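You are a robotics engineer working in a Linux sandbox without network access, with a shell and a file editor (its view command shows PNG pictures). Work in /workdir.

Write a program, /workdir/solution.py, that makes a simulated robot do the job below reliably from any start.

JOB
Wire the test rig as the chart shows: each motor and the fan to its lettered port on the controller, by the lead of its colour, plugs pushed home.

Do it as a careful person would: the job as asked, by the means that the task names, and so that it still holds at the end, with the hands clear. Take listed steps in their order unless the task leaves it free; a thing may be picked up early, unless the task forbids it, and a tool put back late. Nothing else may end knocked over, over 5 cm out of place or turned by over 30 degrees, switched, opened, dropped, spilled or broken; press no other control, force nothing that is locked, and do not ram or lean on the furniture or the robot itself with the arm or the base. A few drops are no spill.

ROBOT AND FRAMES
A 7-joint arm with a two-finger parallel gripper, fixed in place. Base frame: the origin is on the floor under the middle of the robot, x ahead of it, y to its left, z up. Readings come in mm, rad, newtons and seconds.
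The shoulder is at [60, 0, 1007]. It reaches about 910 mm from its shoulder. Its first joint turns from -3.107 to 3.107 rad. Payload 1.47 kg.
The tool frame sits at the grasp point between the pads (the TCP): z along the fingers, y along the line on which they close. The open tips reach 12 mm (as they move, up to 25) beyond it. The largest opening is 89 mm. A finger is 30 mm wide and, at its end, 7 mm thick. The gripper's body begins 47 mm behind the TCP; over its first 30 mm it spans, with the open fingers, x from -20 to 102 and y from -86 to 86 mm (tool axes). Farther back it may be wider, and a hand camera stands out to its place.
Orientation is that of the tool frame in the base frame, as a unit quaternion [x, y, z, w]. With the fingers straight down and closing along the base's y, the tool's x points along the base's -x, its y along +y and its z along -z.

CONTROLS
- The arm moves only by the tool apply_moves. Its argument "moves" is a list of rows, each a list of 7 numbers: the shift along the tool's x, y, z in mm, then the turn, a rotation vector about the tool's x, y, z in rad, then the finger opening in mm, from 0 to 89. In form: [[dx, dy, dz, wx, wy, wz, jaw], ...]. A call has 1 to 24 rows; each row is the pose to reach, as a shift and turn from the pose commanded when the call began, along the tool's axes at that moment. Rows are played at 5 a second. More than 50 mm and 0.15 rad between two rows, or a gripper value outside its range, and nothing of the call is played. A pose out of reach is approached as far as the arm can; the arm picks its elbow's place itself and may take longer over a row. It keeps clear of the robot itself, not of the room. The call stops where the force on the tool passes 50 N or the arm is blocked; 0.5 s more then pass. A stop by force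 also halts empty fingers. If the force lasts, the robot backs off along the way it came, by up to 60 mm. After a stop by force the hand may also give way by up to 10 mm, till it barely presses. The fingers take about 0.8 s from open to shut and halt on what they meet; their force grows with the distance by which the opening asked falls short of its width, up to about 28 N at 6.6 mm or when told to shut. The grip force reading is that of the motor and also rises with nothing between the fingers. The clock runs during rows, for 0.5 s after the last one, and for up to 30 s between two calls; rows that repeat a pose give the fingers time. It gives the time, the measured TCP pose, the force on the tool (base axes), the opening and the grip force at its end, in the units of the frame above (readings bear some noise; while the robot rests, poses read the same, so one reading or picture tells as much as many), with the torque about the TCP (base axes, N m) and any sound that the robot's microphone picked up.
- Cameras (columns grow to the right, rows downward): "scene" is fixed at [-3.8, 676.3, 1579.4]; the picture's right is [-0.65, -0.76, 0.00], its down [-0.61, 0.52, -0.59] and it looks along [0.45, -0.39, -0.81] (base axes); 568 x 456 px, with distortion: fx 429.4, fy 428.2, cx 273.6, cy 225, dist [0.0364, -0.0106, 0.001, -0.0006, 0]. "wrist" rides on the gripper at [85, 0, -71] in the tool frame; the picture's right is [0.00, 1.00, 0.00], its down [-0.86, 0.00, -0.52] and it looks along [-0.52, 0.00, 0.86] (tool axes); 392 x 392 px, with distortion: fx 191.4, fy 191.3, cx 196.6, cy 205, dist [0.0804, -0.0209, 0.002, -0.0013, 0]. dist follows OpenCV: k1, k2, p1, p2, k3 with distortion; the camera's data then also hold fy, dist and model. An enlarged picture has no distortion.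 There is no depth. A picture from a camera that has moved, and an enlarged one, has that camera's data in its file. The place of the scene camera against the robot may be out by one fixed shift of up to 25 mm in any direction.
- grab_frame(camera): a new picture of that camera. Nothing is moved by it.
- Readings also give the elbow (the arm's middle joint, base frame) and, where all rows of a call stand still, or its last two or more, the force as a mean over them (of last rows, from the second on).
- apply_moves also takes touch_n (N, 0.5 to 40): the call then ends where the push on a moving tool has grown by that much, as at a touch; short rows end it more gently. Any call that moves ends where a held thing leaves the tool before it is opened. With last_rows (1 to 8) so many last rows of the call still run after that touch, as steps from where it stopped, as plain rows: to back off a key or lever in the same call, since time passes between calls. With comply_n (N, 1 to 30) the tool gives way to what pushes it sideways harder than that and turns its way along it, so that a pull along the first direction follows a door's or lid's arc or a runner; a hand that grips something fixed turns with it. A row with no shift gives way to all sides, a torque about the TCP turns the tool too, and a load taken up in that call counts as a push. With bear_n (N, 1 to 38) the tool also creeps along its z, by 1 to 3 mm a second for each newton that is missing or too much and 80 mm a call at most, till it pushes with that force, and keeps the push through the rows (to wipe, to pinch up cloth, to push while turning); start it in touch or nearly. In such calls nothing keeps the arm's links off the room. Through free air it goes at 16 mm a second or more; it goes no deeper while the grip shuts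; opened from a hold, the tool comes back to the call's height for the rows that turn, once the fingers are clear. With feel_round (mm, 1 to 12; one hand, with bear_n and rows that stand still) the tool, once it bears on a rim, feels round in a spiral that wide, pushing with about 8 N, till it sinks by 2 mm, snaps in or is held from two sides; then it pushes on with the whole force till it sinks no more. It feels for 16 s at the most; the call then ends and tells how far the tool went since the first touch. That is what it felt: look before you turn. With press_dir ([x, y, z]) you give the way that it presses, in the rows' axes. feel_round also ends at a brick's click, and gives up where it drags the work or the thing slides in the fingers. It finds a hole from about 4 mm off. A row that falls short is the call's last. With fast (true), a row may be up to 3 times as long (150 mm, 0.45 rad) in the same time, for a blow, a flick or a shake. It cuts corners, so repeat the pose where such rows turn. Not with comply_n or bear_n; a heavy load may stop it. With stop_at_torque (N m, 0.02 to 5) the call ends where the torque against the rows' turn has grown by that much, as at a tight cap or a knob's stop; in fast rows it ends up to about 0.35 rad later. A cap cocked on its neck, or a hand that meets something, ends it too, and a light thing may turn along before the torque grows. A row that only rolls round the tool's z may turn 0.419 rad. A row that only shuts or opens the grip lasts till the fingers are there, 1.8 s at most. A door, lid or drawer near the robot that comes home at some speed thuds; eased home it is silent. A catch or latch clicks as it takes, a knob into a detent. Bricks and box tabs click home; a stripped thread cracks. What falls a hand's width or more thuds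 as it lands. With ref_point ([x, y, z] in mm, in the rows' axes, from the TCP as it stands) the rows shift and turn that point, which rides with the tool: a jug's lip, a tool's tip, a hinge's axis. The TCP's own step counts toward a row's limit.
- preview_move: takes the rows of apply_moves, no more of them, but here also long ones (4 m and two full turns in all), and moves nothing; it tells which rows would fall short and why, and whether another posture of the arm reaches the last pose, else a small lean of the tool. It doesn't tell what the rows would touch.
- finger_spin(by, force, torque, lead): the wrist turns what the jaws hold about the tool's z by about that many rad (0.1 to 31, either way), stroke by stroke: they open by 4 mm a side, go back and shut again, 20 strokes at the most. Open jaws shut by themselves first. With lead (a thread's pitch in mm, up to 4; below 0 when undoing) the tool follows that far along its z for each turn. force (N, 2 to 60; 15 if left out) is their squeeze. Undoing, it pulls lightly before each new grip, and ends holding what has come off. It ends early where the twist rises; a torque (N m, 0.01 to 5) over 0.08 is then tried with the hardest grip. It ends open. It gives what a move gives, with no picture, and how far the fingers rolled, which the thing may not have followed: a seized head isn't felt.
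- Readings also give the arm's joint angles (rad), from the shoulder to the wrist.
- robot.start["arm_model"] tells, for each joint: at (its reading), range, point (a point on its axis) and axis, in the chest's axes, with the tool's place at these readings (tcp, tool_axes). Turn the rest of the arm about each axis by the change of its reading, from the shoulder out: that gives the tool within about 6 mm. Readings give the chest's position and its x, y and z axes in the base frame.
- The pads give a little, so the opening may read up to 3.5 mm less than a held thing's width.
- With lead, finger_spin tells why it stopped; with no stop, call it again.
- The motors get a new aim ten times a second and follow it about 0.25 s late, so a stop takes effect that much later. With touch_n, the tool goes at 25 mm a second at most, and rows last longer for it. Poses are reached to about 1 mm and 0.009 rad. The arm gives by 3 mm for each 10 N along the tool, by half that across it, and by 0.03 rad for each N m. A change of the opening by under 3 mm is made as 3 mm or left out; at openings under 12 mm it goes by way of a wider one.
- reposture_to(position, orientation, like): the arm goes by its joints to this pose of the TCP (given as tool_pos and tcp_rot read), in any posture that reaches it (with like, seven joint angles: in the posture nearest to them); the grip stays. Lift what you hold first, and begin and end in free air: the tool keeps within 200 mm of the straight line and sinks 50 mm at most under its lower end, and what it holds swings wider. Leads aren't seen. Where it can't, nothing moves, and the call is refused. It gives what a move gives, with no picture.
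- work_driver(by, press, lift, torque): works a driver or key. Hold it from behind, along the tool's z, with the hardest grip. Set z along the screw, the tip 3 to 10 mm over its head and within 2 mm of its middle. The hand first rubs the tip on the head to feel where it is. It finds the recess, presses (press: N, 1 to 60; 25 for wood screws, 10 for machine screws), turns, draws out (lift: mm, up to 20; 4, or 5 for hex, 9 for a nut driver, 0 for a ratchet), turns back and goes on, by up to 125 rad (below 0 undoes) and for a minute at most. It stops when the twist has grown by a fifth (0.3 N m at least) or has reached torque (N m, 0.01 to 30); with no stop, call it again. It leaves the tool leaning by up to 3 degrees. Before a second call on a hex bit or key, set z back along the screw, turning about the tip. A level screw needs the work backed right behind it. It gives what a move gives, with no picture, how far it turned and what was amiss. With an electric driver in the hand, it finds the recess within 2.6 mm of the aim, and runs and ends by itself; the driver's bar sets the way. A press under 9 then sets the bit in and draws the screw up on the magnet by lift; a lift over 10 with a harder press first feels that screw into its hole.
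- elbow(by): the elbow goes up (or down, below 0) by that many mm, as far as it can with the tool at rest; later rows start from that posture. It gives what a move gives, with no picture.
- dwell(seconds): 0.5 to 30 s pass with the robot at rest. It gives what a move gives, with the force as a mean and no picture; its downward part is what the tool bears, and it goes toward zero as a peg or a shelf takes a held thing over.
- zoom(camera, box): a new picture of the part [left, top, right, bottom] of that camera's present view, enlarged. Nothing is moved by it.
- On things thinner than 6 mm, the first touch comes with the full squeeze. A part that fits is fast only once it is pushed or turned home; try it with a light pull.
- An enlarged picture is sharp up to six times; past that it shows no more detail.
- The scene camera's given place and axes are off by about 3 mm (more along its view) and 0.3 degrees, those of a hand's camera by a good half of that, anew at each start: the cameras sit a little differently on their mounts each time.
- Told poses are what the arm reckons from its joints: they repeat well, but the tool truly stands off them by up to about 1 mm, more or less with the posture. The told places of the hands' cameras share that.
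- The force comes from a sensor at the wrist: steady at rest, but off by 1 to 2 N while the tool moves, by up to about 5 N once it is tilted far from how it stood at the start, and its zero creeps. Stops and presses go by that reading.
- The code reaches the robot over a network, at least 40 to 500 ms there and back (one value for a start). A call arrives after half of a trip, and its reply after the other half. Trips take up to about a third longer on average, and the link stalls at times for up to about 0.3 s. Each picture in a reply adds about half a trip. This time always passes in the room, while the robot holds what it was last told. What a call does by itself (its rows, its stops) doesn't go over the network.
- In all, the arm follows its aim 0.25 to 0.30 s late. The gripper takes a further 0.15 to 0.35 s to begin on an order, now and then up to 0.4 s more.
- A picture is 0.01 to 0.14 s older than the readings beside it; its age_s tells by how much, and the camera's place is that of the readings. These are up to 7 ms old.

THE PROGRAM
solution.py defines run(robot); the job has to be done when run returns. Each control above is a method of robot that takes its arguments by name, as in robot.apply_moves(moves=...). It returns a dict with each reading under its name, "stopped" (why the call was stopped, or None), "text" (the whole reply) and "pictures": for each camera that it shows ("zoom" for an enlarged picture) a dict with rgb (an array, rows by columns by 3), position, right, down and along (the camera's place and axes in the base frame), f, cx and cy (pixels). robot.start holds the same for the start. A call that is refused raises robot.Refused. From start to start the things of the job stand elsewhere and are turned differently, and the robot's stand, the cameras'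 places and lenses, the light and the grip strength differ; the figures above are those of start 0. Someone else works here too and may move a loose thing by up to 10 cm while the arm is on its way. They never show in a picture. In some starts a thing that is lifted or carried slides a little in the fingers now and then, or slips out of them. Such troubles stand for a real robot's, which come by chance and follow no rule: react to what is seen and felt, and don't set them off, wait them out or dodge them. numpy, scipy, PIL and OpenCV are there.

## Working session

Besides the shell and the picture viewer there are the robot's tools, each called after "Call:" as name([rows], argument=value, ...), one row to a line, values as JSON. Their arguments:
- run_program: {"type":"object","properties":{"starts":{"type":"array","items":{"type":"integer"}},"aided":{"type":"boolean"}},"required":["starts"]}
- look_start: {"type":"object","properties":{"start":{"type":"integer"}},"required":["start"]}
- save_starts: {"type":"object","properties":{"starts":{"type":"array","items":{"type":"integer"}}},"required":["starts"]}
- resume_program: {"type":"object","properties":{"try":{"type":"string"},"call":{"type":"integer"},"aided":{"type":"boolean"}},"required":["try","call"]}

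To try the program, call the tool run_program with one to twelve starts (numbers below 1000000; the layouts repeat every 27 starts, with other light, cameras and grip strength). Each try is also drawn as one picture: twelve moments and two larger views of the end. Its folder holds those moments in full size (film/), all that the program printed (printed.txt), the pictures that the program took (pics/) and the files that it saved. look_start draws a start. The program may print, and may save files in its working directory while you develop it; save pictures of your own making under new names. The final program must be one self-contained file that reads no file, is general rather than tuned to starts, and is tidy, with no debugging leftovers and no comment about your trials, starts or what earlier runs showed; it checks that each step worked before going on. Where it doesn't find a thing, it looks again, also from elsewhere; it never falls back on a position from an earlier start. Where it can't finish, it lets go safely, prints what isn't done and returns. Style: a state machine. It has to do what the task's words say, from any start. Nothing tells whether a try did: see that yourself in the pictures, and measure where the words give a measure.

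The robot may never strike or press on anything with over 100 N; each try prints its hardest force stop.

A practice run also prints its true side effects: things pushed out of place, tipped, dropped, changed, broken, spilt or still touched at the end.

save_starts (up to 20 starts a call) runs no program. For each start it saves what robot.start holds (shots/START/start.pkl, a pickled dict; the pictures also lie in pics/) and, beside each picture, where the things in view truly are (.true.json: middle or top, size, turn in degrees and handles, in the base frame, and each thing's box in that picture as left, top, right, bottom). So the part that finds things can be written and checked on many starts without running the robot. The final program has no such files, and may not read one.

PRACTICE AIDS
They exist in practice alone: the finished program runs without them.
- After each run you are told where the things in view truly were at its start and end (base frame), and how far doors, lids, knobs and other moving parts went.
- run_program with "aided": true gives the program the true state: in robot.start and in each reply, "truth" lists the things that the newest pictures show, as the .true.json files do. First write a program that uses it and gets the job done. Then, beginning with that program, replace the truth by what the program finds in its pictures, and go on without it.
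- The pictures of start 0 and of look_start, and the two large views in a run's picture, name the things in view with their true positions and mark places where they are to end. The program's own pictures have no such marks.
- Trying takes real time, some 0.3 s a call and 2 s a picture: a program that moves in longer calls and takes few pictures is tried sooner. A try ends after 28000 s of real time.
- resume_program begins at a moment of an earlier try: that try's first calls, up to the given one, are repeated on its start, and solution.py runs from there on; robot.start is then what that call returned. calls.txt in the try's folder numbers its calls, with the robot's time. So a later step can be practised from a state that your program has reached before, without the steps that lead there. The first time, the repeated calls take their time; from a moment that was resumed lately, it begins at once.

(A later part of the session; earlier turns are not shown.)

```bash
cd /workdir; cat src/60_job.py
```

```text
# ---------------------------------------------------------------- the job

TILES = [(x - 190, x + 190, y - 135, y + 135)
         for x, y in ((380, -90), (20, -90), (-340, -90), (-340, 180), (20, 180), (380, 180))]
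FACES = ((-315, -150), (-110, 110), (150, 400))
TURNS = [0.5, 0.8, 1, 1]
MAX_ROUNDS, MAX_DRAGS, MAX_SETBACKS = 20, 3, 60


@dataclass
class Lead:
    """A lead: its sockets from left to right, its loose plugs as last seen, and where picks and landings were tried."""
    colour: str
    sockets: list
    lean: int = 4
    plugs: list = field(default_factory=list)
    misses: list = field(default_factory=list)
    landings: list = field(default_factory=list)
    rounds: int = 0
    tips: int = 0
    drags: int = 0

    @property
    def empty(self):
        return [socket for socket in self.sockets if not socket.filled]

    @property
    def length(self):
        return LEAD_LENGTH[self.colour]

    @property
    def parts(self):
        return plug_parts(self.colour, self.sockets[0].square)


class Job:
    """The state machine. Each state is a method that returns the next state."""

    def __init__(self, robot):
        self.robot, self.arm = robot, Arm(robot)
        self.rig = self.plan = None
        self.leads = []
        self.searches = self.setbacks = 0
        self.lead = None        # the lead in work
        self.plug = None        # pose of the plug to pick
        self.held = None        # pose of the plug in the fingers, in tool axes
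        self.socket = None      # where that plug is to go
        self.anchor = None      # where the lead's other end is, if that is known
        self.errand = None      # the state that follows the pick

    @property
    def waiting(self):
        return [lead for lead in self.leads if lead.empty and lead.rounds < MAX_ROUNDS]

    def local(self, point):
        return apply(inverse(self.rig), point)

    def heading(self, angle):
        return bearing(self.rig[:3, 0]) + angle

    # ------------------------------------------------------------ states: getting to know the bench

    def find_rig(self):
        """Find the rig in the scene picture, or by looking round, and confirm it from above."""
        arm = self.arm
        self.searches += 1
        if self.searches > 8:
            return self.finish
        if self.searches == 1:
            view = View(self.robot.grab_frame(camera="scene")["pictures"]["scene"])
        else:
            azimuth = (0, 0.8, -0.8, 0.4, -0.4, 1.3, -1.3)[self.searches - 2]
            arm.swing(make_pose(tool_rotation(azimuth, 0.5), arm.shoulder + 400 * level(azimuth) + 200 * UP))
            view = arm.glance()
        rough, _ = find_rig(view)
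        arm.swing(arm.viewpoint(apply(rough, corners((-320, 400, -10, 80, 0, 0))), apply(rough, [40, 20, 500])))
        self.rig, score = find_rig(arm.glance())
        return self.calibrate if score > 0.75 else self.find_rig

    def calibrate(self):
        """Find where the wrist camera truly sits, from the fingers as seen against the bench."""
        arm = self.arm
        for x in (100, 200, 0):
            arm.travel(arm.stance(apply(self.rig, [x, FRONT_LANE, 150]), self.heading(0)), jaw=30.0)
            view = arm.look(apply(arm.pose, corners((0, 16, -27, 27, 5, 30))))
            outline = Outline(view, finger_parts(arm.width))
            fingers, match = outline.refine(outline.search(arm.pose, 5, [np.zeros(3)]), (3, 3, 3, 1e-4, 1e-4, 1e-4))
            if match > 0.45:
                arm.lens_error += apply(inverse(arm.pose), fingers[:3, 3])
                break
        return self.read_rig

    def read_rig(self):
        """Find the sockets, pair them by their letters, and fix the place of each from close by."""
        arm, views = self.arm, []
        for left, right in FACES:
            points = apply(self.rig, corners((left, right, 0, 0, -5, 80)))
            arm.travel(arm.viewpoint(points, apply(self.rig, [(left + right) / 2, -130, 230 + 10 * self.searches])))
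            views.append(arm.look(points))
        self.rig, sockets = read_rig(self.rig, views)
        sockets.sort(key=lambda socket: self.local(socket.place)[0])
        self.go_home()
        for socket in sockets:
            self.sight_socket(socket)
        self.rig = aligned(self.rig, sockets)
        self.leads = [Lead(colour, [socket for socket in sockets if socket.colour == colour]) for colour in CHROMA]
        for lead in self.leads:
            lead.lean = max(map(self.least_lean, lead.sockets))
        self.plan = Plan(self.rig, sockets)
        return self.survey

    def survey(self):
        for tile in TILES:
            self.refresh(tile)
        for lead in self.leads:
            lead.plugs = self.plan.plugs(lead.colour)[:len(lead.empty)]
        return self.choose

    # ------------------------------------------------------------ states: wiring

    def choose(self):
        """Settle which plug is next, where it goes, and whether its lead has to be freed or laid out anew."""
        if self.arm.popped or not self.waiting:
            return self.check
        lead = self.lead = min(self.waiting, key=self.rank)
        lead.rounds += 1
        self.locate()
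        grasps = [self.grasp_on(plug) for plug in lead.plugs]
        snags = self.plan.snags(lead.colour)
        options = []
        for index, (plug, grasp) in enumerate(zip(lead.plugs, grasps)):
            if grasp is None:
                continue
            near = self.local(plug[:3, 3])
            if len(lead.empty) == 1:
                seated = next(socket for socket in lead.sockets if socket.filled)
                errand = self.unhook if near[1] > -40 else self.insert
                options.append((grasp.cost, plug, lead.empty[0], seated.place, errand))
            elif len(snags) and lead.drags < MAX_DRAGS:
                way = np.linalg.norm(snags - near, axis=1).min()
                options.append((grasp.cost + way / 15, plug, lead.sockets[0], None, self.draw_clear))
            elif len(lead.plugs) == 1:
                options.append((grasp.cost, plug, lead.sockets[0], None, self.hoist))
            else:
                anchor, other = lead.plugs[1 - index][:3, 3], grasps[1 - index]
                far = self.local(anchor)
                socket = lead.sockets[int(near[0] > far[0])]
                slack = lead.length - np.sign(near[0] - far[0]) * (self.local(socket.place)[0] - far[0])
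                if max(near[1], far[1]) > 0 or slack > 220 or (slack > 0 and (other is None or other.cost > 6)):
                    options.append((grasp.cost + 6, plug, socket, anchor, self.hoist))
                else:
                    options.append((grasp.cost + max(slack - 100, 0) / 30, plug, socket, anchor, self.insert))
        if not options:
            return self.unplug if len(lead.empty) == 1 else self.rake
        _, self.plug, self.socket, self.anchor, self.errand = min(options, key=lambda option: option[0])
        return self.pick

    def pick(self):
        """Come down on the plug, looking again on the way, and take it."""
        arm, plug = self.arm, self.plug
        grasp = self.grasp_on(plug)
        self.lead.misses.append(plug[:3, 3])
        self.go_home()
        arm.travel(grasp.above(90), jaw=grasp.opening)
        self.plan.fresh[:] = False
        for doubt, height in ((8, 35), (3, 17)):
            plug = self.sight_plug(plug, doubt)
            grasp = plug_grasp(arm, self.plan, plug, self.plan.clutter(self.lead.colour), self.lead.lean)
            if grasp is None:
                raise Setback("there is no room for the fingers")
            if on_side(plug) and self.lead.tips > 1 and len(self.lead.empty) == 1:
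                return self.unplug
            arm.move(grasp.above(max(height, 30)), grasp.above(height), jaw=grasp.opening)
        depth = 4 if grasp.firm and plug[2, 3] < BENCH_Z + 8 else 1.5
        if arm.move(grasp.above(3), touch=5) or arm.move(shifted(grasp.pose, -depth * UP), step=1, touch=4):
            if arm.pose[2, 3] > grasp.pose[2, 3] + 6:
                raise Setback("the fingers met something")
            arm.shift(0.6 * UP)
        self.close_on(self.sight_plug(plug, 3))
        arm.move(grasp.above(20), grasp.above(60))
        self.sight_held()
        self.lead.misses.pop()
        return self.errand

    def draw_clear(self):
        """Draw the lead out from under the edge of a large thing: keep the plug low and set it down in the open."""
        arm, plug = self.arm, self.arm.pose @ self.held
        _, depth, height = self.local(plug[:3, 3])
        self.lead.drags += 1
        for lane, run in itertools.product((105, 120, 135, 150) if depth > 35 else (FRONT_LANE,), (60, 20, -20)):
            shift = run * level(bearing(plug[:3, 0])) + (lane - depth) * self.rig[:3, 1] + (6 - height) * UP
            pose = shifted(arm.pose, shift)
            if arm.reaches(pose, 10) and clearance(self.plan, pose, hand_points(28.0)) > 8:
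                arm.move(shifted(pose, 18 * UP), step=15)
                self.set_down(pose)
                return self.choose
        return self.hoist

    def unhook(self):
        """Carry the plug high and to the front, in case its lead lies over a device."""
        arm = self.arm
        place = apply(self.rig, [self.local(self.socket.place)[0], FRONT_LANE - 20, 220])
        arm.travel(arm.stance(place, heading_and_lean(arm.pose[:3, :3])[0]))
        return self.insert

    def hoist(self):
        """Lift the whole lead clear of the bench and the rig by the held plug."""
        arm = self.arm
        heading = heading_and_lean(arm.pose[:3, :3])[0]
        far = self.local(arm.pose[:3, 3] if self.anchor is None else self.anchor)
        behind = self.anchor is None or max(far[1], self.local(arm.pose[:3, 3])[1]) > -15
        height = self.lead.length + (110 if behind else 60)
        near = np.array([self.local(arm.shoulder)[0], BACK_LANE if far[1] > 35 else FRONT_LANE, height])
        aims = np.linspace([far[0], near[1], height], near, 12)
        top = min((arm.stance(apply(self.rig, aim), heading) for aim in aims[1:]), key=lambda pose: arm.excess(pose, 15))
        start = arm.raised(arm.pose, SAFE_HEIGHT)
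        stages = [arm.stance(point, heading) for point in np.linspace(start[:3, 3], top[:3, 3], 6)[1:]]
        arm.move(start, *stages[:3], step=35)
        arm.glide(*stages[3:])
        return self.lay

    def lay(self):
        """Land the hanging plug on a clear spot, flat and with the lead untwisted.

        It comes down so slowly that the bench stops its swing at the lowest point."""
        arm, lead = self.arm, self.lead
        spots = [(cost + 2 * sum(np.linalg.norm(spot[:3, 3] - old) < 60 for old in lead.landings), spot, socket, side)
                 for socket, side in zip(lead.sockets, (1, -1)) for cost, spot in self.spots(socket.place, side, 55)]
        _, spot, self.socket, side = min(spots, key=lambda option: option[0])
        lead.landings.append(spot[:3, 3])
        self.anchor = spot[:3, 3]
        landings = []
        for heading in np.radians(np.arange(0, 360, 10)):
            pose = arm.pose
            for _ in range(3):
                reach, facing = hanging(pose[:3, :3] @ self.held[:3, :3], lead.length)
                pose = arm.stance(apply(spot, [14, 0, 18]) - reach - pose[:3, :3] @ self.held[:3, 3], heading)
            flat = facing @ spot[:3, 0]
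            flat = abs(flat) if on_side(self.held) else -flat * np.sign(self.held[2, 2])
            landings.append((arm.excess(pose, 10) - flat, pose))
        landing = min(landings, key=lambda option: option[0])[1]
        arm.glide(arm.raised(landing, arm.pose[2, 3] - BENCH_Z), landing)
        arm.shift(-26 * UP, step=0.3)
        arm.shift(-70 * (spot[:3, 0] + UP), step=10)
        lead.plugs, lead.tips = [spot], 0
        return self.pay_out

    def pay_out(self):
        """Lay the lead along the front of the rig, its tail turned so that the slack falls away from the devices."""
        arm, side = self.arm, 1 if self.socket is self.lead.sockets[0] else -1
        end = apply(self.rig, [self.local(self.socket.place)[0] - 20 * side, FRONT_LANE - 20, SAFE_HEIGHT])
        heading = heading_and_lean(arm.pose[:3, :3])[0]
        turned = wrap(self.heading(np.pi / 2 + 0.6 * side) - bearing(tool_rotation(heading) @ self.held[:3, 0]))
        points = np.linspace(arm.pose[:3, 3], end, 5)[1:] + np.outer((20, 30, 20, 0), UP)
        arm.move(*map(arm.stance, points, heading + turned * np.array(TURNS)), step=25)
        return self.insert

    def insert(self):
        """Line the plug up with its socket and push it home, aiming a little higher or lower after a miss."""
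        go = self.arm.travel
        for aim in (0.5, 2.5, -1.5):
            if not self.insertable():
                break
            go(shifted(self.entry(40), 30 * UP))
            go = self.arm.move
            self.sight_held()
            if self.insertable() and self.push(aim):
                return self.release
        return self.put_down

    def release(self):
        """Let go of the plug in its socket, and see that it is home."""
        arm = self.arm
        arm.move(arm.measured)
        arm.move(jaw=26.0)
        self.held = None
        arm.shift(70 * UP)
        return self.confirm(self.socket)

    def put_down(self):
        """Set the held plug on a clear spot close by, to take it again in a better grip."""
        pose = self.resting_place()
        self.lead.tips += on_side(self.held)
        self.arm.travel(shifted(pose, 18 * UP))
        self.set_down(pose)
        return self.choose

    def unplug(self):
        """Draw a plug out again, to seat it anew or to fetch a far end that cannot be gripped."""
        arm, lead = self.arm, self.lead
        socket = self.socket = min((socket for socket in lead.sockets if socket.filled), key=lambda socket: socket.home)
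        self.go_home()
        plug = self.sight_seated(socket)
        if plug is None:
            socket.filled = socket.home = False
            return self.choose
        grasp = Grasp(pinch_pose(plug[:3, 3], self.heading(np.pi / 2), 0.1, 0, 26, 7.5, plug[2, 3] - 7), 26.0, True, 0)
        arm.move(grasp.above(70), grasp.above(17), jaw=grasp.opening)
        if arm.move(grasp.pose, touch=5):
            raise Setback("the fingers met something")
        self.plan.fresh[:] = False
        self.close_on(plug)
        errand = self.hoist if socket.home else self.insert
        socket.filled = socket.home = False
        ends = [other.place for other in lead.sockets if other.filled] + [other[:3, 3] for other in lead.plugs]
        self.anchor = ends[0] if ends else None
        popped = arm.popped
        arm.shift(-18 * self.rig[:3, 1], step=3)
        arm.popped = popped
        arm.shift(30 * UP - 22 * self.rig[:3, 1])
        self.sight_held()
        return errand

    def rake(self):
        """Draw the cable toward the open bench with shut fingers, until a plug can be gripped."""
< truncated lines 318-347 >
...lf):
        """Look at every seated plug once more: at the end, and when one was heard to come out."""
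        self.go_home()
        for socket in self.plan.sockets:
            self.lead = next(lead for lead in self.leads if lead.colour == socket.colour)
            if socket.filled and self.lead.rounds < MAX_ROUNDS and self.confirm(socket) == self.unplug:
                return self.unplug
        self.arm.popped = False
        return self.choose if self.waiting else self.finish

    def recover(self):
        """Bring the hand to safety after a setback; a plug that is still held is put down."""
        arm = self.arm
        if self.held is not None and arm.width > 8:
            if abs(self.local(arm.pose[:3, 3])[1] + 25) < 25 and 45 < arm.pose[2, 3] - BENCH_Z < 80:
                arm.shift(-25 * self.rig[:3, 1], step=4)
            return self.put_down
        return self.let_go

    def let_go(self):
        """Lower what the fingers may still hold, open them, and go up."""
        arm = self.arm
        with contextlib.suppress(Setback):
            if self.held is not None and arm.width > 8:
                arm.shift(UP * (BENCH_Z + 28 - arm.pose[2, 3]), touch=4)
        self.held = None
        with contextlib.suppress(Setback):
            arm.move(jaw=max(26.0, arm.jaw))
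            arm.shift(-15 * arm.pose[:3, 2])
        arm.rise(SAFE_HEIGHT)
        if self.setbacks > MAX_SETBACKS:
            return self.finish
        if self.plan is None:
            return self.find_rig
        self.plan.fresh[:] = False
        return self.choose

    def finish(self):
        """Take the hand away and tell what is not done."""
        self.arm.rise(SWING_HEIGHT)
        undone = [f"the {lead.colour} lead" for lead in self.leads if not all(socket.home for socket in lead.sockets)]
        if undone or not self.leads:
            print("Not done:", ", ".join(undone) or "the rig was not found")

    # ------------------------------------------------------------ planning

    def rank(self, lead):
        """Stubborn leads last, a begun one first, then those in front, then those whose loop covers least."""
        left, right = (self.local(socket.place)[0] for socket in lead.sockets)
        others = [self.local(plug[:3, 3]) for other in self.leads if other is not lead and other.empty
                  for plug in other.plugs]
        covered = sum(left - 35 < x < right + 35 and y < 0 for x, y, _ in others)
        depth = max((self.local(plug[:3, 3])[1] for plug in lead.plugs), default=0)
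        return lead.rounds // 8, len(lead.empty), depth > 0, covered * (depth <= 0), lead.length

    def least_lean(self, socket):
        """The least pitch of the fingers, in degrees, at which the arm reaches a plug in the socket."""
        centre = socket.place - 12 * self.rig[:3, 1]
        for lean in (4, 8, 12):
            pose = pinch_pose(centre, self.heading(np.pi / 2), np.radians(lean), 0, 26, 7.5, centre[2] - 6)
            if self.arm.reaches(pose, 20):
                return lean
        return 16

    def grasp_on(self, plug):
        """The best grasp on a plug of the lead in work; it counts as worse for each miss there."""
        grasp = plug_grasp(self.arm, self.plan, plug, self.plan.clutter(self.lead.colour), self.lead.lean)
        misses = sum(np.linalg.norm(miss - plug[:3, 3]) < 12 for miss in self.lead.misses)
        if grasp is None or misses > 2:
            return None
        grasp.cost += 4 * misses
        return grasp

    def spots(self, anchor, side, space, near=None):
        """Places in front of the rig for a plug whose lead comes from the anchor, as (cost, pose), the best first.

        They have this much space round them, and lie near the given point or leave the lead a little slack."""
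        places = np.array(list(itertools.product(range(-440, 431, 10), range(-130, -69, 10), [6])))
        slack = self.lead.length - side * (places[:, 0] - self.local(anchor)[0])
        if near is None:
            costs = np.maximum((slack - 110) / 60, (110 - slack) / 8)
        else:
            costs = abs(places[:, 0] - self.local(near)[0]) / 60 + np.maximum(50 - slack, 0) / 8
        room = self.plan.sample(self.plan.room(self.lead.colour), places)
        costs += abs(places[:, 1] - FRONT_LANE) / 20 + np.maximum(space - room, 0) * 9 / space
        heading = self.heading(0 if side > 0 else np.pi)
        spots = [(costs[index], make_pose(turn(UP * heading), apply(self.rig, places[index])))
                 for index in np.argsort(costs)]
        return [(cost, spot) for cost, spot in spots
                if self.arm.reaches(make_pose(tool_rotation(heading, 0.12), spot[:3, 3] + 22 * UP), 15)]

    def resting_place(self):
        """Tool pose that sets the held plug on the bench.

        A plug that is held by its faces is tipped over, each time the other way."""
        arm, lead, hand = self.arm, self.lead, hand_points(28.0)
        side, here = -1 if self.socket is lead.sockets[0] else 1, arm.pose[:3, 3]
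        spots = self.spots(here if self.anchor is None else self.anchor, side, 30, here + 40 * side * self.rig[:3, 0])
        tip = 0.82 * side * (-1) ** lead.tips
        for roll, (_, spot) in itertools.product((tip, -tip, 0) if on_side(self.held) else (0,), spots):
            poses = (spot @ make_pose(turn([angle, 0, 0])) @ inverse(self.held) for angle in np.arange(4) * np.pi / 2)
            upright = inverse(spot) @ min(poses, key=lambda candidate: candidate[2, 2])
            pose = spot @ make_pose(turn([roll, 0, 0]), 3 * on_side(self.held) * UP) @ upright
            pose = shifted(pose, UP * max(0, BENCH_Z + 1 - apply(pose, hand)[:, 2].min()))
            if arm.reaches(pose, 10) and clearance(self.plan, pose, hand) > 8:
                return pose
        raise Setback("there is no place to put the plug")

    def entry(self, gap):
        """Tool pose that holds the plug in line with its socket, gap mm short of home."""
        plug = make_pose(turn(UP * self.heading(np.pi / 2)), self.socket.place - (12 + gap) * self.rig[:3, 1])
        poses = [plug @ make_pose(turn([angle, 0, 0])) @ inverse(self.held) for angle in (0, np.pi)]
        return min(poses, key=lambda pose: pose[2, 2])

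    def insertable(self):
        """Whether the plug sits well enough in the fingers, and the hand has room to push it home."""
        pose = self.entry(0)
        hand = self.local(apply(pose, hand_points(26.0))) - self.local(self.socket.place) * (0, 1, 0)
        return (self.held[2, 3] < 27 and abs(self.held[2, 1]) < 0.22 and pose[2, 2] < -0.9 and self.arm.reaches(pose, 8)
                and box_distance(hand, self.plan.fixtures()).min() > 1)

    # ------------------------------------------------------------ looking

    def go_home(self):
        """Bring the empty hand over the front of the bench, with the elbow up."""
        place = apply(self.rig, [self.local(self.arm.shoulder)[0], FRONT_LANE + 30, SWING_HEIGHT])
        self.arm.swing(self.arm.stance(place, self.heading(np.pi / 2)))

    def refresh(self, tile):
        """Paint a tile of the plan anew, unless nothing was touched since it was last seen."""
        if self.plan.fresh[self.plan.cells(tile)].mean() < 0.9:
            points = apply(self.rig, corners((*tile, 0, 0)))
            self.arm.swing(self.arm.viewpoint(points, apply(self.rig, [np.mean(tile[:2]), 0.6 * np.mean(tile[2:]), 400])))
            self.plan.paint(self.arm.look(points), tile)

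    def locate(self):
        """Find the loose plugs of the lead in work, looking first where they were last."""
        lead = self.lead
        places = np.array([self.local(plug[:3, 3]) for plug in lead.plugs] or [np.zeros(3)])
        if len(lead.empty) == 2:
            for tile in TILES if places[:, 1].max() > 35 else TILES[:3]:
                self.refresh(tile)
        for tile in sorted(TILES, key=lambda tile: box_distance(places, [(*tile, -999, 999)]).min()):
            if len(self.plan.plugs(lead.colour)) < len(lead.empty):
                self.refresh(tile)
        lead.plugs = self.plan.plugs(lead.colour)[:len(lead.empty)]

    def sight_plug(self, plug, doubt):
        """Look closely at a loose plug within doubt mm of this pose; it may lie on its side or on other leads."""
        lifts = (0, 8, 18) if doubt > 5 else (0,)
        extent = apply(plug, corners((-18 - doubt, 22 + doubt, -9 - doubt, 9 + doubt, 0, 0)))
        view = self.arm.look(np.vstack([extent, extent + lifts[-1] * UP]))
        mask = view.outline_boxes(self.rig, np.add(self.plan.fixtures(), (-1, 1, -1, 1, 0, 1)))
        body = view.outline(apply(plug, self.lead.parts[0].vertices))
        if np.sum(body & mask) > 0.5 * np.sum(body):
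            return plug
        tipped = shifted(plug, (-3 if on_side(plug) else 3) * UP) @ make_pose(turn([np.pi / 2, 0, 0]))
        guesses = [(shifted(guess, lift * UP), lift / 200) for lift in lifts for guess in (plug, tipped)]
        pose = Outline(view, self.lead.parts, mask=mask).find_plug(
            guesses, doubt, ((2, 15), (1, 21), (0, 12)), (2, 2, 2, 0.1, 0.1, 0.1))
        if pose is None:
            raise Setback("the plug is not where it was")
        return pose

    def sight_held(self):
        """Look at the plug between the fingers and note how it sits there; it may have slid or pivoted."""
        arm = self.arm
        view = arm.look(apply(arm.pose @ self.held, corners((-17, 24, -10, 10, 0, 0))))
        across = 2 if on_side(self.held) else 1
        front, flank = apply(inverse(self.held), [16, 0, TIP])[0] + 1, (4.5 if across == 2 else 7.5)
        pads = [np.r_[-40, front, np.roll([*span, -20, 20], 2 * across - 2)] for span in ((-20, -flank), (flank, 20))]
        pivots = np.radians((0, -12, 12, -24, 24, -38, 38, -52, 52) if self.held[0, 0] > 0 else (0,))
        guesses = [(arm.pose @ self.held @ make_pose(turn(pivot * np.eye(3)[across])), 0.05 * bool(pivot) + abs(pivot) / 12)
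                   for pivot in pivots]
        pose = Outline(view, self.lead.parts, pads).find_plug(
            guesses, 8, ((across, 6), (0, 12), (3 - across, 3)), (1, 1, 1, 0.1, 0.1, 0.05))
        if pose is None:
            raise Setback("the plug does not show between the fingers")
        self.held = inverse(arm.pose) @ pose

    def face(self, socket, side):
        """Look down at a socket from the front, side mm to its right; more steeply if it is near the robot."""
        arm = self.arm
        for pitch, back, height in ((22, 80, 150), (17, 70, 160), (14, 70, 180), (12, 70, 210)):
            rotation = tool_rotation(self.heading(np.pi / 2), np.radians(pitch))
            eye = socket.place + self.rig[:3, :3] @ [side, -back, height]
            pose = make_pose(rotation, eye - rotation @ arm.mount[:3, 3])
            if arm.reaches(pose, 20):
                break
        near = abs(self.local(arm.pose[:3, 3]) - self.local(pose[:3, 3]))[1:].max() < 15
        (arm.move if near else arm.travel)(pose)
        return arm.look(socket.place + corners((-20, 20, -34, 12, 0, 0)) @ self.rig[:3, :3].T)

    def sight_socket(self, socket):
        """Fix the socket's place by two looks."""
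        lines = [(UP[None] / 1.5, [(BENCH_Z + SOCKET_HEIGHT) / 1.5])]
        for side in (-30, 30):
            view = self.face(socket, side)
            spot, score = match_socket(view, self.rig, socket, (6, 9))
            if score < 0.55:
                raise Setback("the socket does not show")
            across = linalg.null_space(unit(spot - view.origin)[None]).T / 0.2
            lines.append((across, across @ spot))
        socket.place = np.linalg.lstsq(*map(np.concatenate, zip(*lines)), rcond=None)[0]

    def sight_seated(self, socket):
        """Pose of the plug in a socket, or None."""
        guess = make_pose(turn(UP * self.heading(np.pi / 2)), socket.place - 14.5 * self.rig[:3, 1])
        for side in (0, 30, -30):
            outline = Outline(self.face(socket, side), self.lead.parts[:1], [(-22, -12, -4, 4, -4, 4)])
            pose = outline.find_plug([(guess, 0)], 4, ((2, 6),), (1, 0.7, 0.7, 0.02, 0.02, 0.03))
            if pose is not None:
                return pose
        return None

    def confirm(self, socket):
        """Note whether the socket holds its plug and whether that is home; gives the state that follows."""
        socket.filled = True
        plug = self.sight_seated(socket)
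        socket.filled = plug is not None
        socket.home = socket.filled and (socket.place - plug[:3, 3]) @ self.rig[:3, 1] < 14.2
        if socket.filled and not socket.home:
            self.lead.rounds += 1
            return self.unplug
        return self.choose

    # ------------------------------------------------------------ feeling

    def close_on(self, plug):
        """Shut the fingers on the plug, and on nothing else."""
        arm = self.arm
        arm.move(jaw=0.0)
        held = inverse(arm.pose) @ plug
        width = abs(held[1, 1:3]) @ (18, 12)
        if not -4 < arm.width - width < 2.5:
            raise Setback("the fingers did not close on the plug alone")
        held[1, 3] = 0
        self.held = held

    def set_down(self, pose):
        """Lower the held plug to the bench at this tool pose, let go of it, and go up."""
        arm = self.arm
        if arm.move(pose, touch=4):
            arm.shift(1.5 * UP)
        arm.move(jaw=28.0)
        self.lead.plugs.append(pose @ self.held)
        self.held = None
        arm.shift(-30 * pose[:3, 2], step=15)
        arm.move(arm.stance(arm.raised(arm.pose, SAFE_HEIGHT)[:3, 3], heading_and_lean(pose[:3, :3])[0]))

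    def push(self, aim):
        """Push the plug in until it snaps, giving way sideways and feeling round once if it meets the rim.

        Backs off and tells so if it does not go in."""
        arm, axes, into = self.arm, self.rig[:3, :3], self.rig[:3, 1]
        arm.move(shifted(self.entry(13), aim * UP), step=15)
        idle, felt = arm.force, False
        arm.shift(9 * into, step=3)
        for steps_left in reversed(range(16)):
            if "snap" in arm.reply["text"]:
                return True
            short = (self.entry(0) - arm.measured)[:3, 3] @ into
            load = (arm.force - idle) @ axes
            blocked = short > 7.6 or (short > 5.8 and load[1] < -12)
            if (blocked and felt) or load[1] < -21 or short < -3 or not steps_left:
                break
            if blocked:
                arm.feel_in(into)
                felt = True
            else:
                arm.shift(2.5 * into + axes @ np.clip(load * (0.2, 0, 0.2), -1, 1))
        arm.move(shifted(arm.measured, (short - 15) * into), step=4)
        return False


def run(robot):
    job = Job(robot)
    state = job.find_rig
    while state:
        try:
            state = state()
        except (Setback, robot.Refused, *MISFITS):
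            job.setbacks += 1
            state = job.let_go if state in (job.recover, job.put_down) else job.recover
```

```bash
cd /workdir; sed -n 315,350p src/60_job.py; cat src/30_plug.py src/35_map.py
```

```text
    def rake(self):
        """Draw the cable toward the open bench with shut fingers, until a plug can be gripped."""
        arm, plan = self.arm, self.plan
        rows, columns = np.nonzero(ndimage.binary_erosion(plan.cable(self.lead.colour))[::3, ::3])
        points = np.column_stack([plan.xs[3 * columns], plan.ys[3 * rows], np.zeros(len(rows))])
        ends = np.array([self.local(plug[:3, 3]) for plug in self.lead.plugs] or [(0, 0, 0)])
        behind = np.linalg.norm(points[:, None] - ends, axis=-1).min(1)
        plan.fresh[:] = False
        for point in points[np.argsort(abs(behind - 55) + 1000 * (behind < 40))][:150]:
            stroke = np.clip((BACK_LANE - 15 if point[1] > 35 else FRONT_LANE) - point[1], -110, 110)
            way = self.rig[:3, 1] * np.sign(stroke)
            for pitch, turned in itertools.product(np.radians((0, 10, 20, 30, 40)), (0, np.pi / 2, -np.pi / 2)):
                pose = pinch_pose(apply(self.rig, point), self.heading(np.pi / 2 + turned), pitch, 0, 0, 0, BENCH_Z)
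                tips = apply(pose, corners((-16, 16, -7, 7, TIP, TIP)))
                offset = apply(self.rig, point) - tips.mean(0)
                pose = shifted(pose, offset * (1, 1, 0) - way * (8 + np.ptp(tips @ way) / 2))
                stages = [shifted(pose, 60 * UP), pose, shifted(pose, way * (abs(stroke) + 8))]
                if abs(stroke) > 25 and all(arm.reaches(stage) and clearance(plan, stage, hand_points(0.0)) > 3
                                            for stage in stages):
                    self.go_home()
                    arm.travel(stages[0], jaw=0.0)
                    arm.move(shifted(pose, 15 * UP))
                    arm.move(shifted(pose, -3 * UP), touch=4)
                    arm.shift(2 * UP)
                    arm.shift(stages[2][:3, 3] - pose[:3, 3], touch=12)
                    arm.shift(30 * UP - 5 * way)
                    self.lead.misses.clear()
                    return self.choose
        self.lead.misses.clear()
        raise Setback("the lead cannot be reached")

    def check(self):
        """Look at every seated plug once more: at the end, and when one was heard to come out."""
        self.go_home()
        for socket in self.plan.sockets:


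# ---------------------------------------------------------------- fitting outlines

@dataclass
class Part:
    """A convex piece of a thing: the hull of the vertices, grown by the radius."""
    vertices: np.ndarray
    radius: float = 0.0
    colour: str = ""

    @property
    def box(self):
        return np.column_stack([self.vertices.min(0) - self.radius, self.vertices.max(0) + self.radius]).ravel()

    def contour(self, eye):
        """Points along the outline as seen from the eye, the outward direction at each, and its weight."""
        middle = self.vertices.mean(0)
        sight = unit(middle - eye)
        rays = self.vertices - eye
        flat = rays @ linalg.null_space(sight[None]) / (rays @ sight)[:, None]
        ring = self.vertices[cv2.convexHull(flat.astype(np.float32) * 1000, returnPoints=False).ravel()]
        samples = []
        for start, end in zip(ring, np.roll(ring, 1, axis=0)):
            normal = np.cross(end - start, unit(start - eye))
            count = int(np.linalg.norm(normal) / 0.8)
            normal = unit(normal) * np.sign(normal @ (start - middle))
            if count > 2:
                points = np.linspace(start, end, count + 1)[1:-1] + normal * self.radius
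                samples += [[*point, *normal, count ** -0.5] for point in points]
        return np.reshape(samples, (-1, 7))


def plug_parts(colour, square):
    tip, wide, high = (22, 3.15, 3.15) if square else (21, 6, 2.5)
    shoulder = corners((tip - 1, tip - 1, -wide, wide, -high, high))
    return [Part(corners((-10.8, 10.8, -7.8, 7.8, -4.8, 4.8)), 1.2, colour),
            Part(corners((12, tip - 1, -wide, wide, -high, high))),
            Part(np.vstack([shoulder, corners((tip, tip, 1 - wide, wide - 1, 1 - high, high - 1))]))]


def finger_parts(opening):
    parts = []
    for side, (inner, outer, length, tip) in itertools.product((-1, 1), ((0, 2, 15, 23), (2, 7, 16, 24))):
        span = side * (opening / 2 + np.array([inner, outer]))
        rounded = [corners((-length + cut, length - cut, *span, -14, tip - 1 + cut)) for cut in (0, 1)]
        parts.append(Part(np.vstack(rounded), 0, "black"))
    return parts


class Outline:
    """Fits the outline of a thing to a picture.

    Screens are boxes in the thing's axes that hide what is behind them; masked pixels are left out."""

    step = 0.1

    def __init__(self, view, parts, screens=(), mask=False):
        self.view, self.parts, self.screens = view, parts, list(screens)
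        self.mask = np.zeros(view.shape, np.uint8) | mask
        smooth, bench = cv2.GaussianBlur(view.rgb, (0, 0), 0.8), bench_colour(view.rgb)
        self.colour = log_colour(smooth) - bench
        self.shades = np.sqrt((smooth + 4) / np.exp(bench[2]))
        self.covers = {part.colour: tint(self.colour, part.colour).astype(np.float32) for part in parts if part.colour}

    def profiles(self, pose, reach, blur):
        """For points on the outline: how a change of pose moves each along its normal, its weight,
        the contrast along that normal, and how far the part's colour ends there."""
        eye = apply(inverse(pose), self.view.origin)
        places = np.arange(-round(reach / self.step), round(reach / self.step) + 1) * self.step
        found = []
        for part in self.parts:
            samples = part.contour(eye)
            sight = samples[:, None, :3] + unit(eye - samples[:, :3])[:, None] * np.geomspace(0.3, 30, 14)[:, None]
            others = self.screens + [other.box for other in self.parts if other is not part]
            samples = samples[box_distance(sight, others).min(1, initial=1) > 0]
            points, normals = samples[:, :3], samples[:, 3:6]
            if not len(points):
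                continue
            pixels = self.view.project(apply(pose, points[:, None] + places[:, None] * normals[:, None]))
            pixels = pixels.astype(np.float32)
            shades = cv2.remap(self.shades, pixels, None, cv2.INTER_LINEAR)
            slope = ndimage.gaussian_filter1d(shades, blur / self.step, axis=1, order=1, mode="nearest")
            contrast = np.linalg.norm(slope, axis=-1) * max(blur, 0.25) / self.step * 2.5
            ending = np.full(contrast.shape, 0.5)
            if part.colour:
                covered = cv2.remap(self.covers[part.colour], pixels, None, cv2.INTER_LINEAR)
                ending = ndimage.correlate1d(covered, np.repeat([1, 0, -1], (6, 7, 6)) / 6, mode="nearest")
            masked = cv2.remap(self.mask, pixels, None, cv2.INTER_NEAREST) > 0
            weights = samples[:, 6] * np.where(masked[:, len(places) // 2], 0.1, 1)
            contrast *= self.view.inside(pixels, 4 + 3 * blur) & ~masked
            found.append((np.hstack([normals, np.cross(points, normals)]), weights, contrast, ending))
        return places, *map(np.concatenate, zip(*found))

    def search(self, pose, reach, turns):
        """The best of the pose's turned variants, shifted across the line of sight by up to reach."""
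        results = []
        for vector in turns:
            variant = pose @ make_pose(turn(vector))
            places, slopes, weights, contrast, ending = self.profiles(variant, 1.5 * reach + 1, 0.3)
            strength = np.tanh(contrast / 0.12) * (1 + ending) - 0.7 * np.tanh(ndimage.uniform_filter1d(contrast, 25) / 0.12)
            across = linalg.null_space(apply(inverse(variant), self.view.origin)[None]).T
            shifts = np.array(list(itertools.product(np.arange(-reach, reach + 0.1, 0.25), repeat=2))) @ across
            columns = np.round((shifts @ slopes[:, :3].T - places[0]) / self.step).astype(int)
            scores = strength[np.arange(len(weights)), columns] @ weights / weights.sum()
            scores -= 0.03 * np.linalg.norm(shifts, axis=1) / reach + 0.1 * np.linalg.norm(vector)
            results.append((scores.max(), variant @ make_pose(position=shifts[np.argmax(scores)])))
        return max(results, key=lambda result: result[0])[1]

    def refine(self, pose, spread):
        """The pose drawn onto the nearest edges, and the share of the outline that has one.

        spread tells how far it may be off along and about its own axes."""
        stiffness = np.diag(1 / np.square(spread))
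        start, change = pose, np.zeros(6)
        for reach in (0.9, 0.7, 0.5, 0.4, 0.35):
            places, slopes, weights, contrast, ending = self.profiles(pose, reach + 1, 0.1)
            best = np.argmax(contrast * (1.2 + ending) * np.exp(-0.5 * (places / reach) ** 2), axis=1)
            peak = contrast[np.arange(len(best)), best]
            bump = np.maximum(contrast - 0.6 * peak[:, None], 0) * (abs(places - places[best, None]) < 0.45) + 1e-9
            offsets, sure = bump @ places / bump.sum(1), ramp(peak, 0.03, 0.12)
            update = np.zeros(6)
            for tolerance in np.geomspace(reach, reach / 3, 4):
                trust = weights * sure / (1 + ((offsets - slopes @ update) / tolerance) ** 2) / 0.2 ** 2
                update = np.linalg.solve(slopes.T * trust @ slopes + stiffness,
                                         slopes.T * trust @ offsets - stiffness @ change)
            change += update
            pose = start @ make_pose(turn(change[3:]), change[:3])
        return pose, np.average(sure * (abs(offsets - slopes @ update) < 0.25), weights=weights)

    def shows_colour(self, pose):
        """Whether much of the first part is nearer to its own colour than to that of any other lead."""
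        chroma = self.colour[self.view.outline(apply(pose, self.parts[0].vertices)) & (self.mask == 0)][:, :2]
        nearest = np.linalg.norm(chroma[:, None] - 0.8 * np.array(list(CHROMA.values())), axis=-1).argmin(1)
        return np.sum(nearest == list(CHROMA).index(self.parts[0].colour)) > 0.35 * len(chroma)

    def fit_plug(self, pose, reach, swings, spread):
        """Pose of a plug near the given one, and how well it matches.

        swings are the turns to try, in order, as (axis, degrees either way)."""
        for axis, swing in swings:
            angles = np.radians(np.arange(-swing, swing + 1, 3 if axis else 6))
            pose = self.search(pose, reach, np.outer(angles, np.eye(3)[axis]))
            reach = min(reach, 3)
        pose, match = self.refine(pose, spread)
        return pose, match * self.shows_colour(pose)

    def find_plug(self, guesses, reach, swings, spread):
        """The best fit that any of the guesses leads to, or None; each is a pose and its handicap."""
        best, best_match = None, 0.63
        for guess, handicap in guesses:
            if best_match + handicap < 0.88:
                pose, match = self.fit_plug(guess, reach, swings, spread)
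                if match - handicap > best_match:
                    best, best_match = pose, match - handicap
        return best


# ---------------------------------------------------------------- the plan of the bench

def disc(radius):
    return cv2.getStructuringElement(cv2.MORPH_ELLIPSE, (2 * radius + 1,) * 2)


def patch(*boxes):
    """Points spread over flat boxes (x0, x1, y0, y1)."""
    return np.array([point for x0, x1, y0, y1 in boxes for point in itertools.product(
        np.linspace(x0, x1, int((x1 - x0) / 3.5) + 1), np.linspace(y0, y1, int((y1 - y0) / 3.5) + 1))])


class Plan:
    """The bench from above in rig axes, one cell to the mm, pieced together from pictures."""

    xs = np.arange(BENCH[0], BENCH[1] + 40.0)
    ys = np.arange(BENCH[2] - 60, BENCH[3] + 0.0)

    def __init__(self, rig, sockets):
        self.rig, self.sockets = rig, sockets
        self.colour = np.zeros((len(self.ys), len(self.xs), 3), np.float32)
        self.known = np.zeros(self.colour.shape[:2], bool)
        self.fresh = self.known.copy()
        self.bulk = self.heights = None

    def cells(self, box):
        return (slice(*np.searchsorted(self.ys, box[2:4])), slice(*np.searchsorted(self.xs, box[0:2])))

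    def sample(self, layer, points):
        column = np.clip(np.round(points[..., 0] - self.xs[0]).astype(int), 0, len(self.xs) - 1)
        row = np.clip(np.round(points[..., 1] - self.ys[0]).astype(int), 0, len(self.ys) - 1)
        return layer[row, column]

    def fixtures(self):
        """Boxes of the rig and of the plugs that sit in it."""
        seats = [apply(inverse(self.rig), socket.place)[0] for socket in self.sockets if socket.filled]
        return rig_boxes() + [(x - 9, x + 9, -33, 0, 34, 46) for x in seats]

    def paint(self, view, box):
        """Take the part of the bench within the box from this picture."""
        rows, columns = self.cells(box)
        frame = shifted(self.rig, 5 * UP)
        colours, seen = view.rectify(frame, self.xs[columns], self.ys[rows])
        shadow = view.outline_boxes(self.rig, np.add(self.fixtures(), (-3, 3, -1.5, 3, 0, 2)))
        free = view.rectify(frame, self.xs[columns], self.ys[rows], shadow)[1]
        colours = (log_colour(colours) - bench_colour(view.rgb)) * free[..., None]
        self.colour[rows, columns][seen] = colours[seen]
        self.known[rows, columns] |= seen
        self.fresh[rows, columns] |= seen
        self.bulk = self.find_bulk()
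        self.heights = self.find_heights()

    def find_bulk(self):
        """Mask of the large things that stand on the bench, such as the chart."""
        foreign = (np.linalg.norm(self.colour[..., :2], axis=-1) > 0.15) | (self.colour[..., 2] < -0.8)
        foreign[self.ys < BENCH[2] + 5] = False
        solid = cv2.morphologyEx((foreign | ~self.known).astype(np.uint8), cv2.MORPH_CLOSE, disc(1))
        core = cv2.morphologyEx(solid, cv2.MORPH_OPEN, disc(18))
        return (cv2.dilate(core, disc(5)) > 0) & (solid > 0) & (self.ys[:, None] > BENCH[2])

    def find_heights(self):
        """Height of all that the hand has to keep clear of; large things are taken to be steep."""
        padded = np.pad(self.bulk, 1, mode="edge")
        heights = np.minimum(ndimage.distance_transform_edt(padded, sampling=(2, 8))[1:-1, 1:-1], 280)
        heights[self.ys < 150] = np.minimum(heights[self.ys < 150], 50)
        heights[:, self.xs > BENCH[1]] = 1000
        for box in self.fixtures():
            heights[self.cells(box)] = np.maximum(heights[self.cells(box)], box[5])
        return heights.astype(np.float32)

    def layer(self, name):
        """How far each cell shows the colour. The fringe of a blue thing would pass for white."""
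        cover = tint(self.colour, name).astype(np.float32) * ~self.bulk
        if name == "white":
            cover *= 1 - cv2.dilate(tint(self.colour, "blue").astype(np.float32), disc(2))
        cover[self.ys < BENCH[2] - (2 if name in ("white", "black") else 25)] = 0
        return cover

    def clutter(self, name):
        """How far each cell is taken up by a lead of another colour."""
        return np.max([self.layer(other) for other in CHROMA if other != name], 0)

    def room(self, name):
        """Distance of each cell from the leads of other colours."""
        return ndimage.distance_transform_edt(cv2.blur(self.clutter(name), (5, 5)) < 0.4)

    def cable(self, name):
        """Mask of what shows of a lead, short of the bench's pale edge."""
        return (cv2.blur(self.layer(name), (3, 3)) > 0.5) & self.fresh & (self.ys[:, None] > BENCH[2] + 20)

    def snags(self, name):
        """Places where a lead runs up to a large thing, under whose edge it may be caught."""
        gap = ndimage.distance_transform_edt(~self.bulk)
        pieces, count = ndimage.label(self.cable(name) & (gap > 3), np.ones((3, 3)))
        long = 1 + np.flatnonzero(ndimage.maximum(gap, pieces, np.arange(1, count + 1)) > 40)
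        rows, columns = np.nonzero(np.isin(pieces, long) & (gap < 8))
        return np.column_stack([self.xs[columns], self.ys[rows], np.zeros(len(rows))])

    def plugs(self, name):
        """Poses of the loose plugs of a colour in the fresh part of the plan, the likeliest first."""
        own, black, white = self.layer(name), tint(self.colour, "black"), tint(self.colour, "white")
        core = (cv2.blur(own, (11, 11)) > 0.72) & self.fresh & (self.ys[:, None] > BENCH[2] - 10)
        rows, columns = np.nonzero(core[::2, ::2])
        spots = np.column_stack([self.xs[2 * columns], self.ys[2 * rows]])
        headings = np.radians(np.arange(0, 360, 6))
        spins = np.array([turn(UP * heading)[:2, :2] for heading in headings])

        def mean(layer, *boxes):
            offsets = np.einsum("hij,pj->hpi", spins, patch(*boxes))
            return self.sample(layer, spots[:, None, None] + offsets).mean(-1)

        body = mean(own, (-10.5, 10.5, -5.5, 5.5)) * (0.75 + 0.25 * mean(own, (-10.5, 10.5, -8, -8), (-10.5, 10.5, 8, 8)))
        around = mean(own, (-12, 12, -15, -15), (-12, 12, 15, 15), (-16, -16, -10, 10), (16, 16, 8, 12), (16, 16, -12, -8))
        tail, nose = mean(black, (-18.5, -15, -1.75, 1.75)), mean(white, (15, 18.5, -1.75, 1.75))
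        scores = body * (1 - around) * (0.25 + 0.5 * tail + 0.25 * nose)
        found = []
        while scores.size and scores.max() > 0.5 and len(found) < 4:
            spot, heading = np.unravel_index(np.argmax(scores), scores.shape)
            found.append(self.rig @ make_pose(turn(UP * headings[heading]), (*spots[spot], 6)))
            scores[np.linalg.norm(spots - spots[spot], axis=1) < 16] = 0
        return found
```

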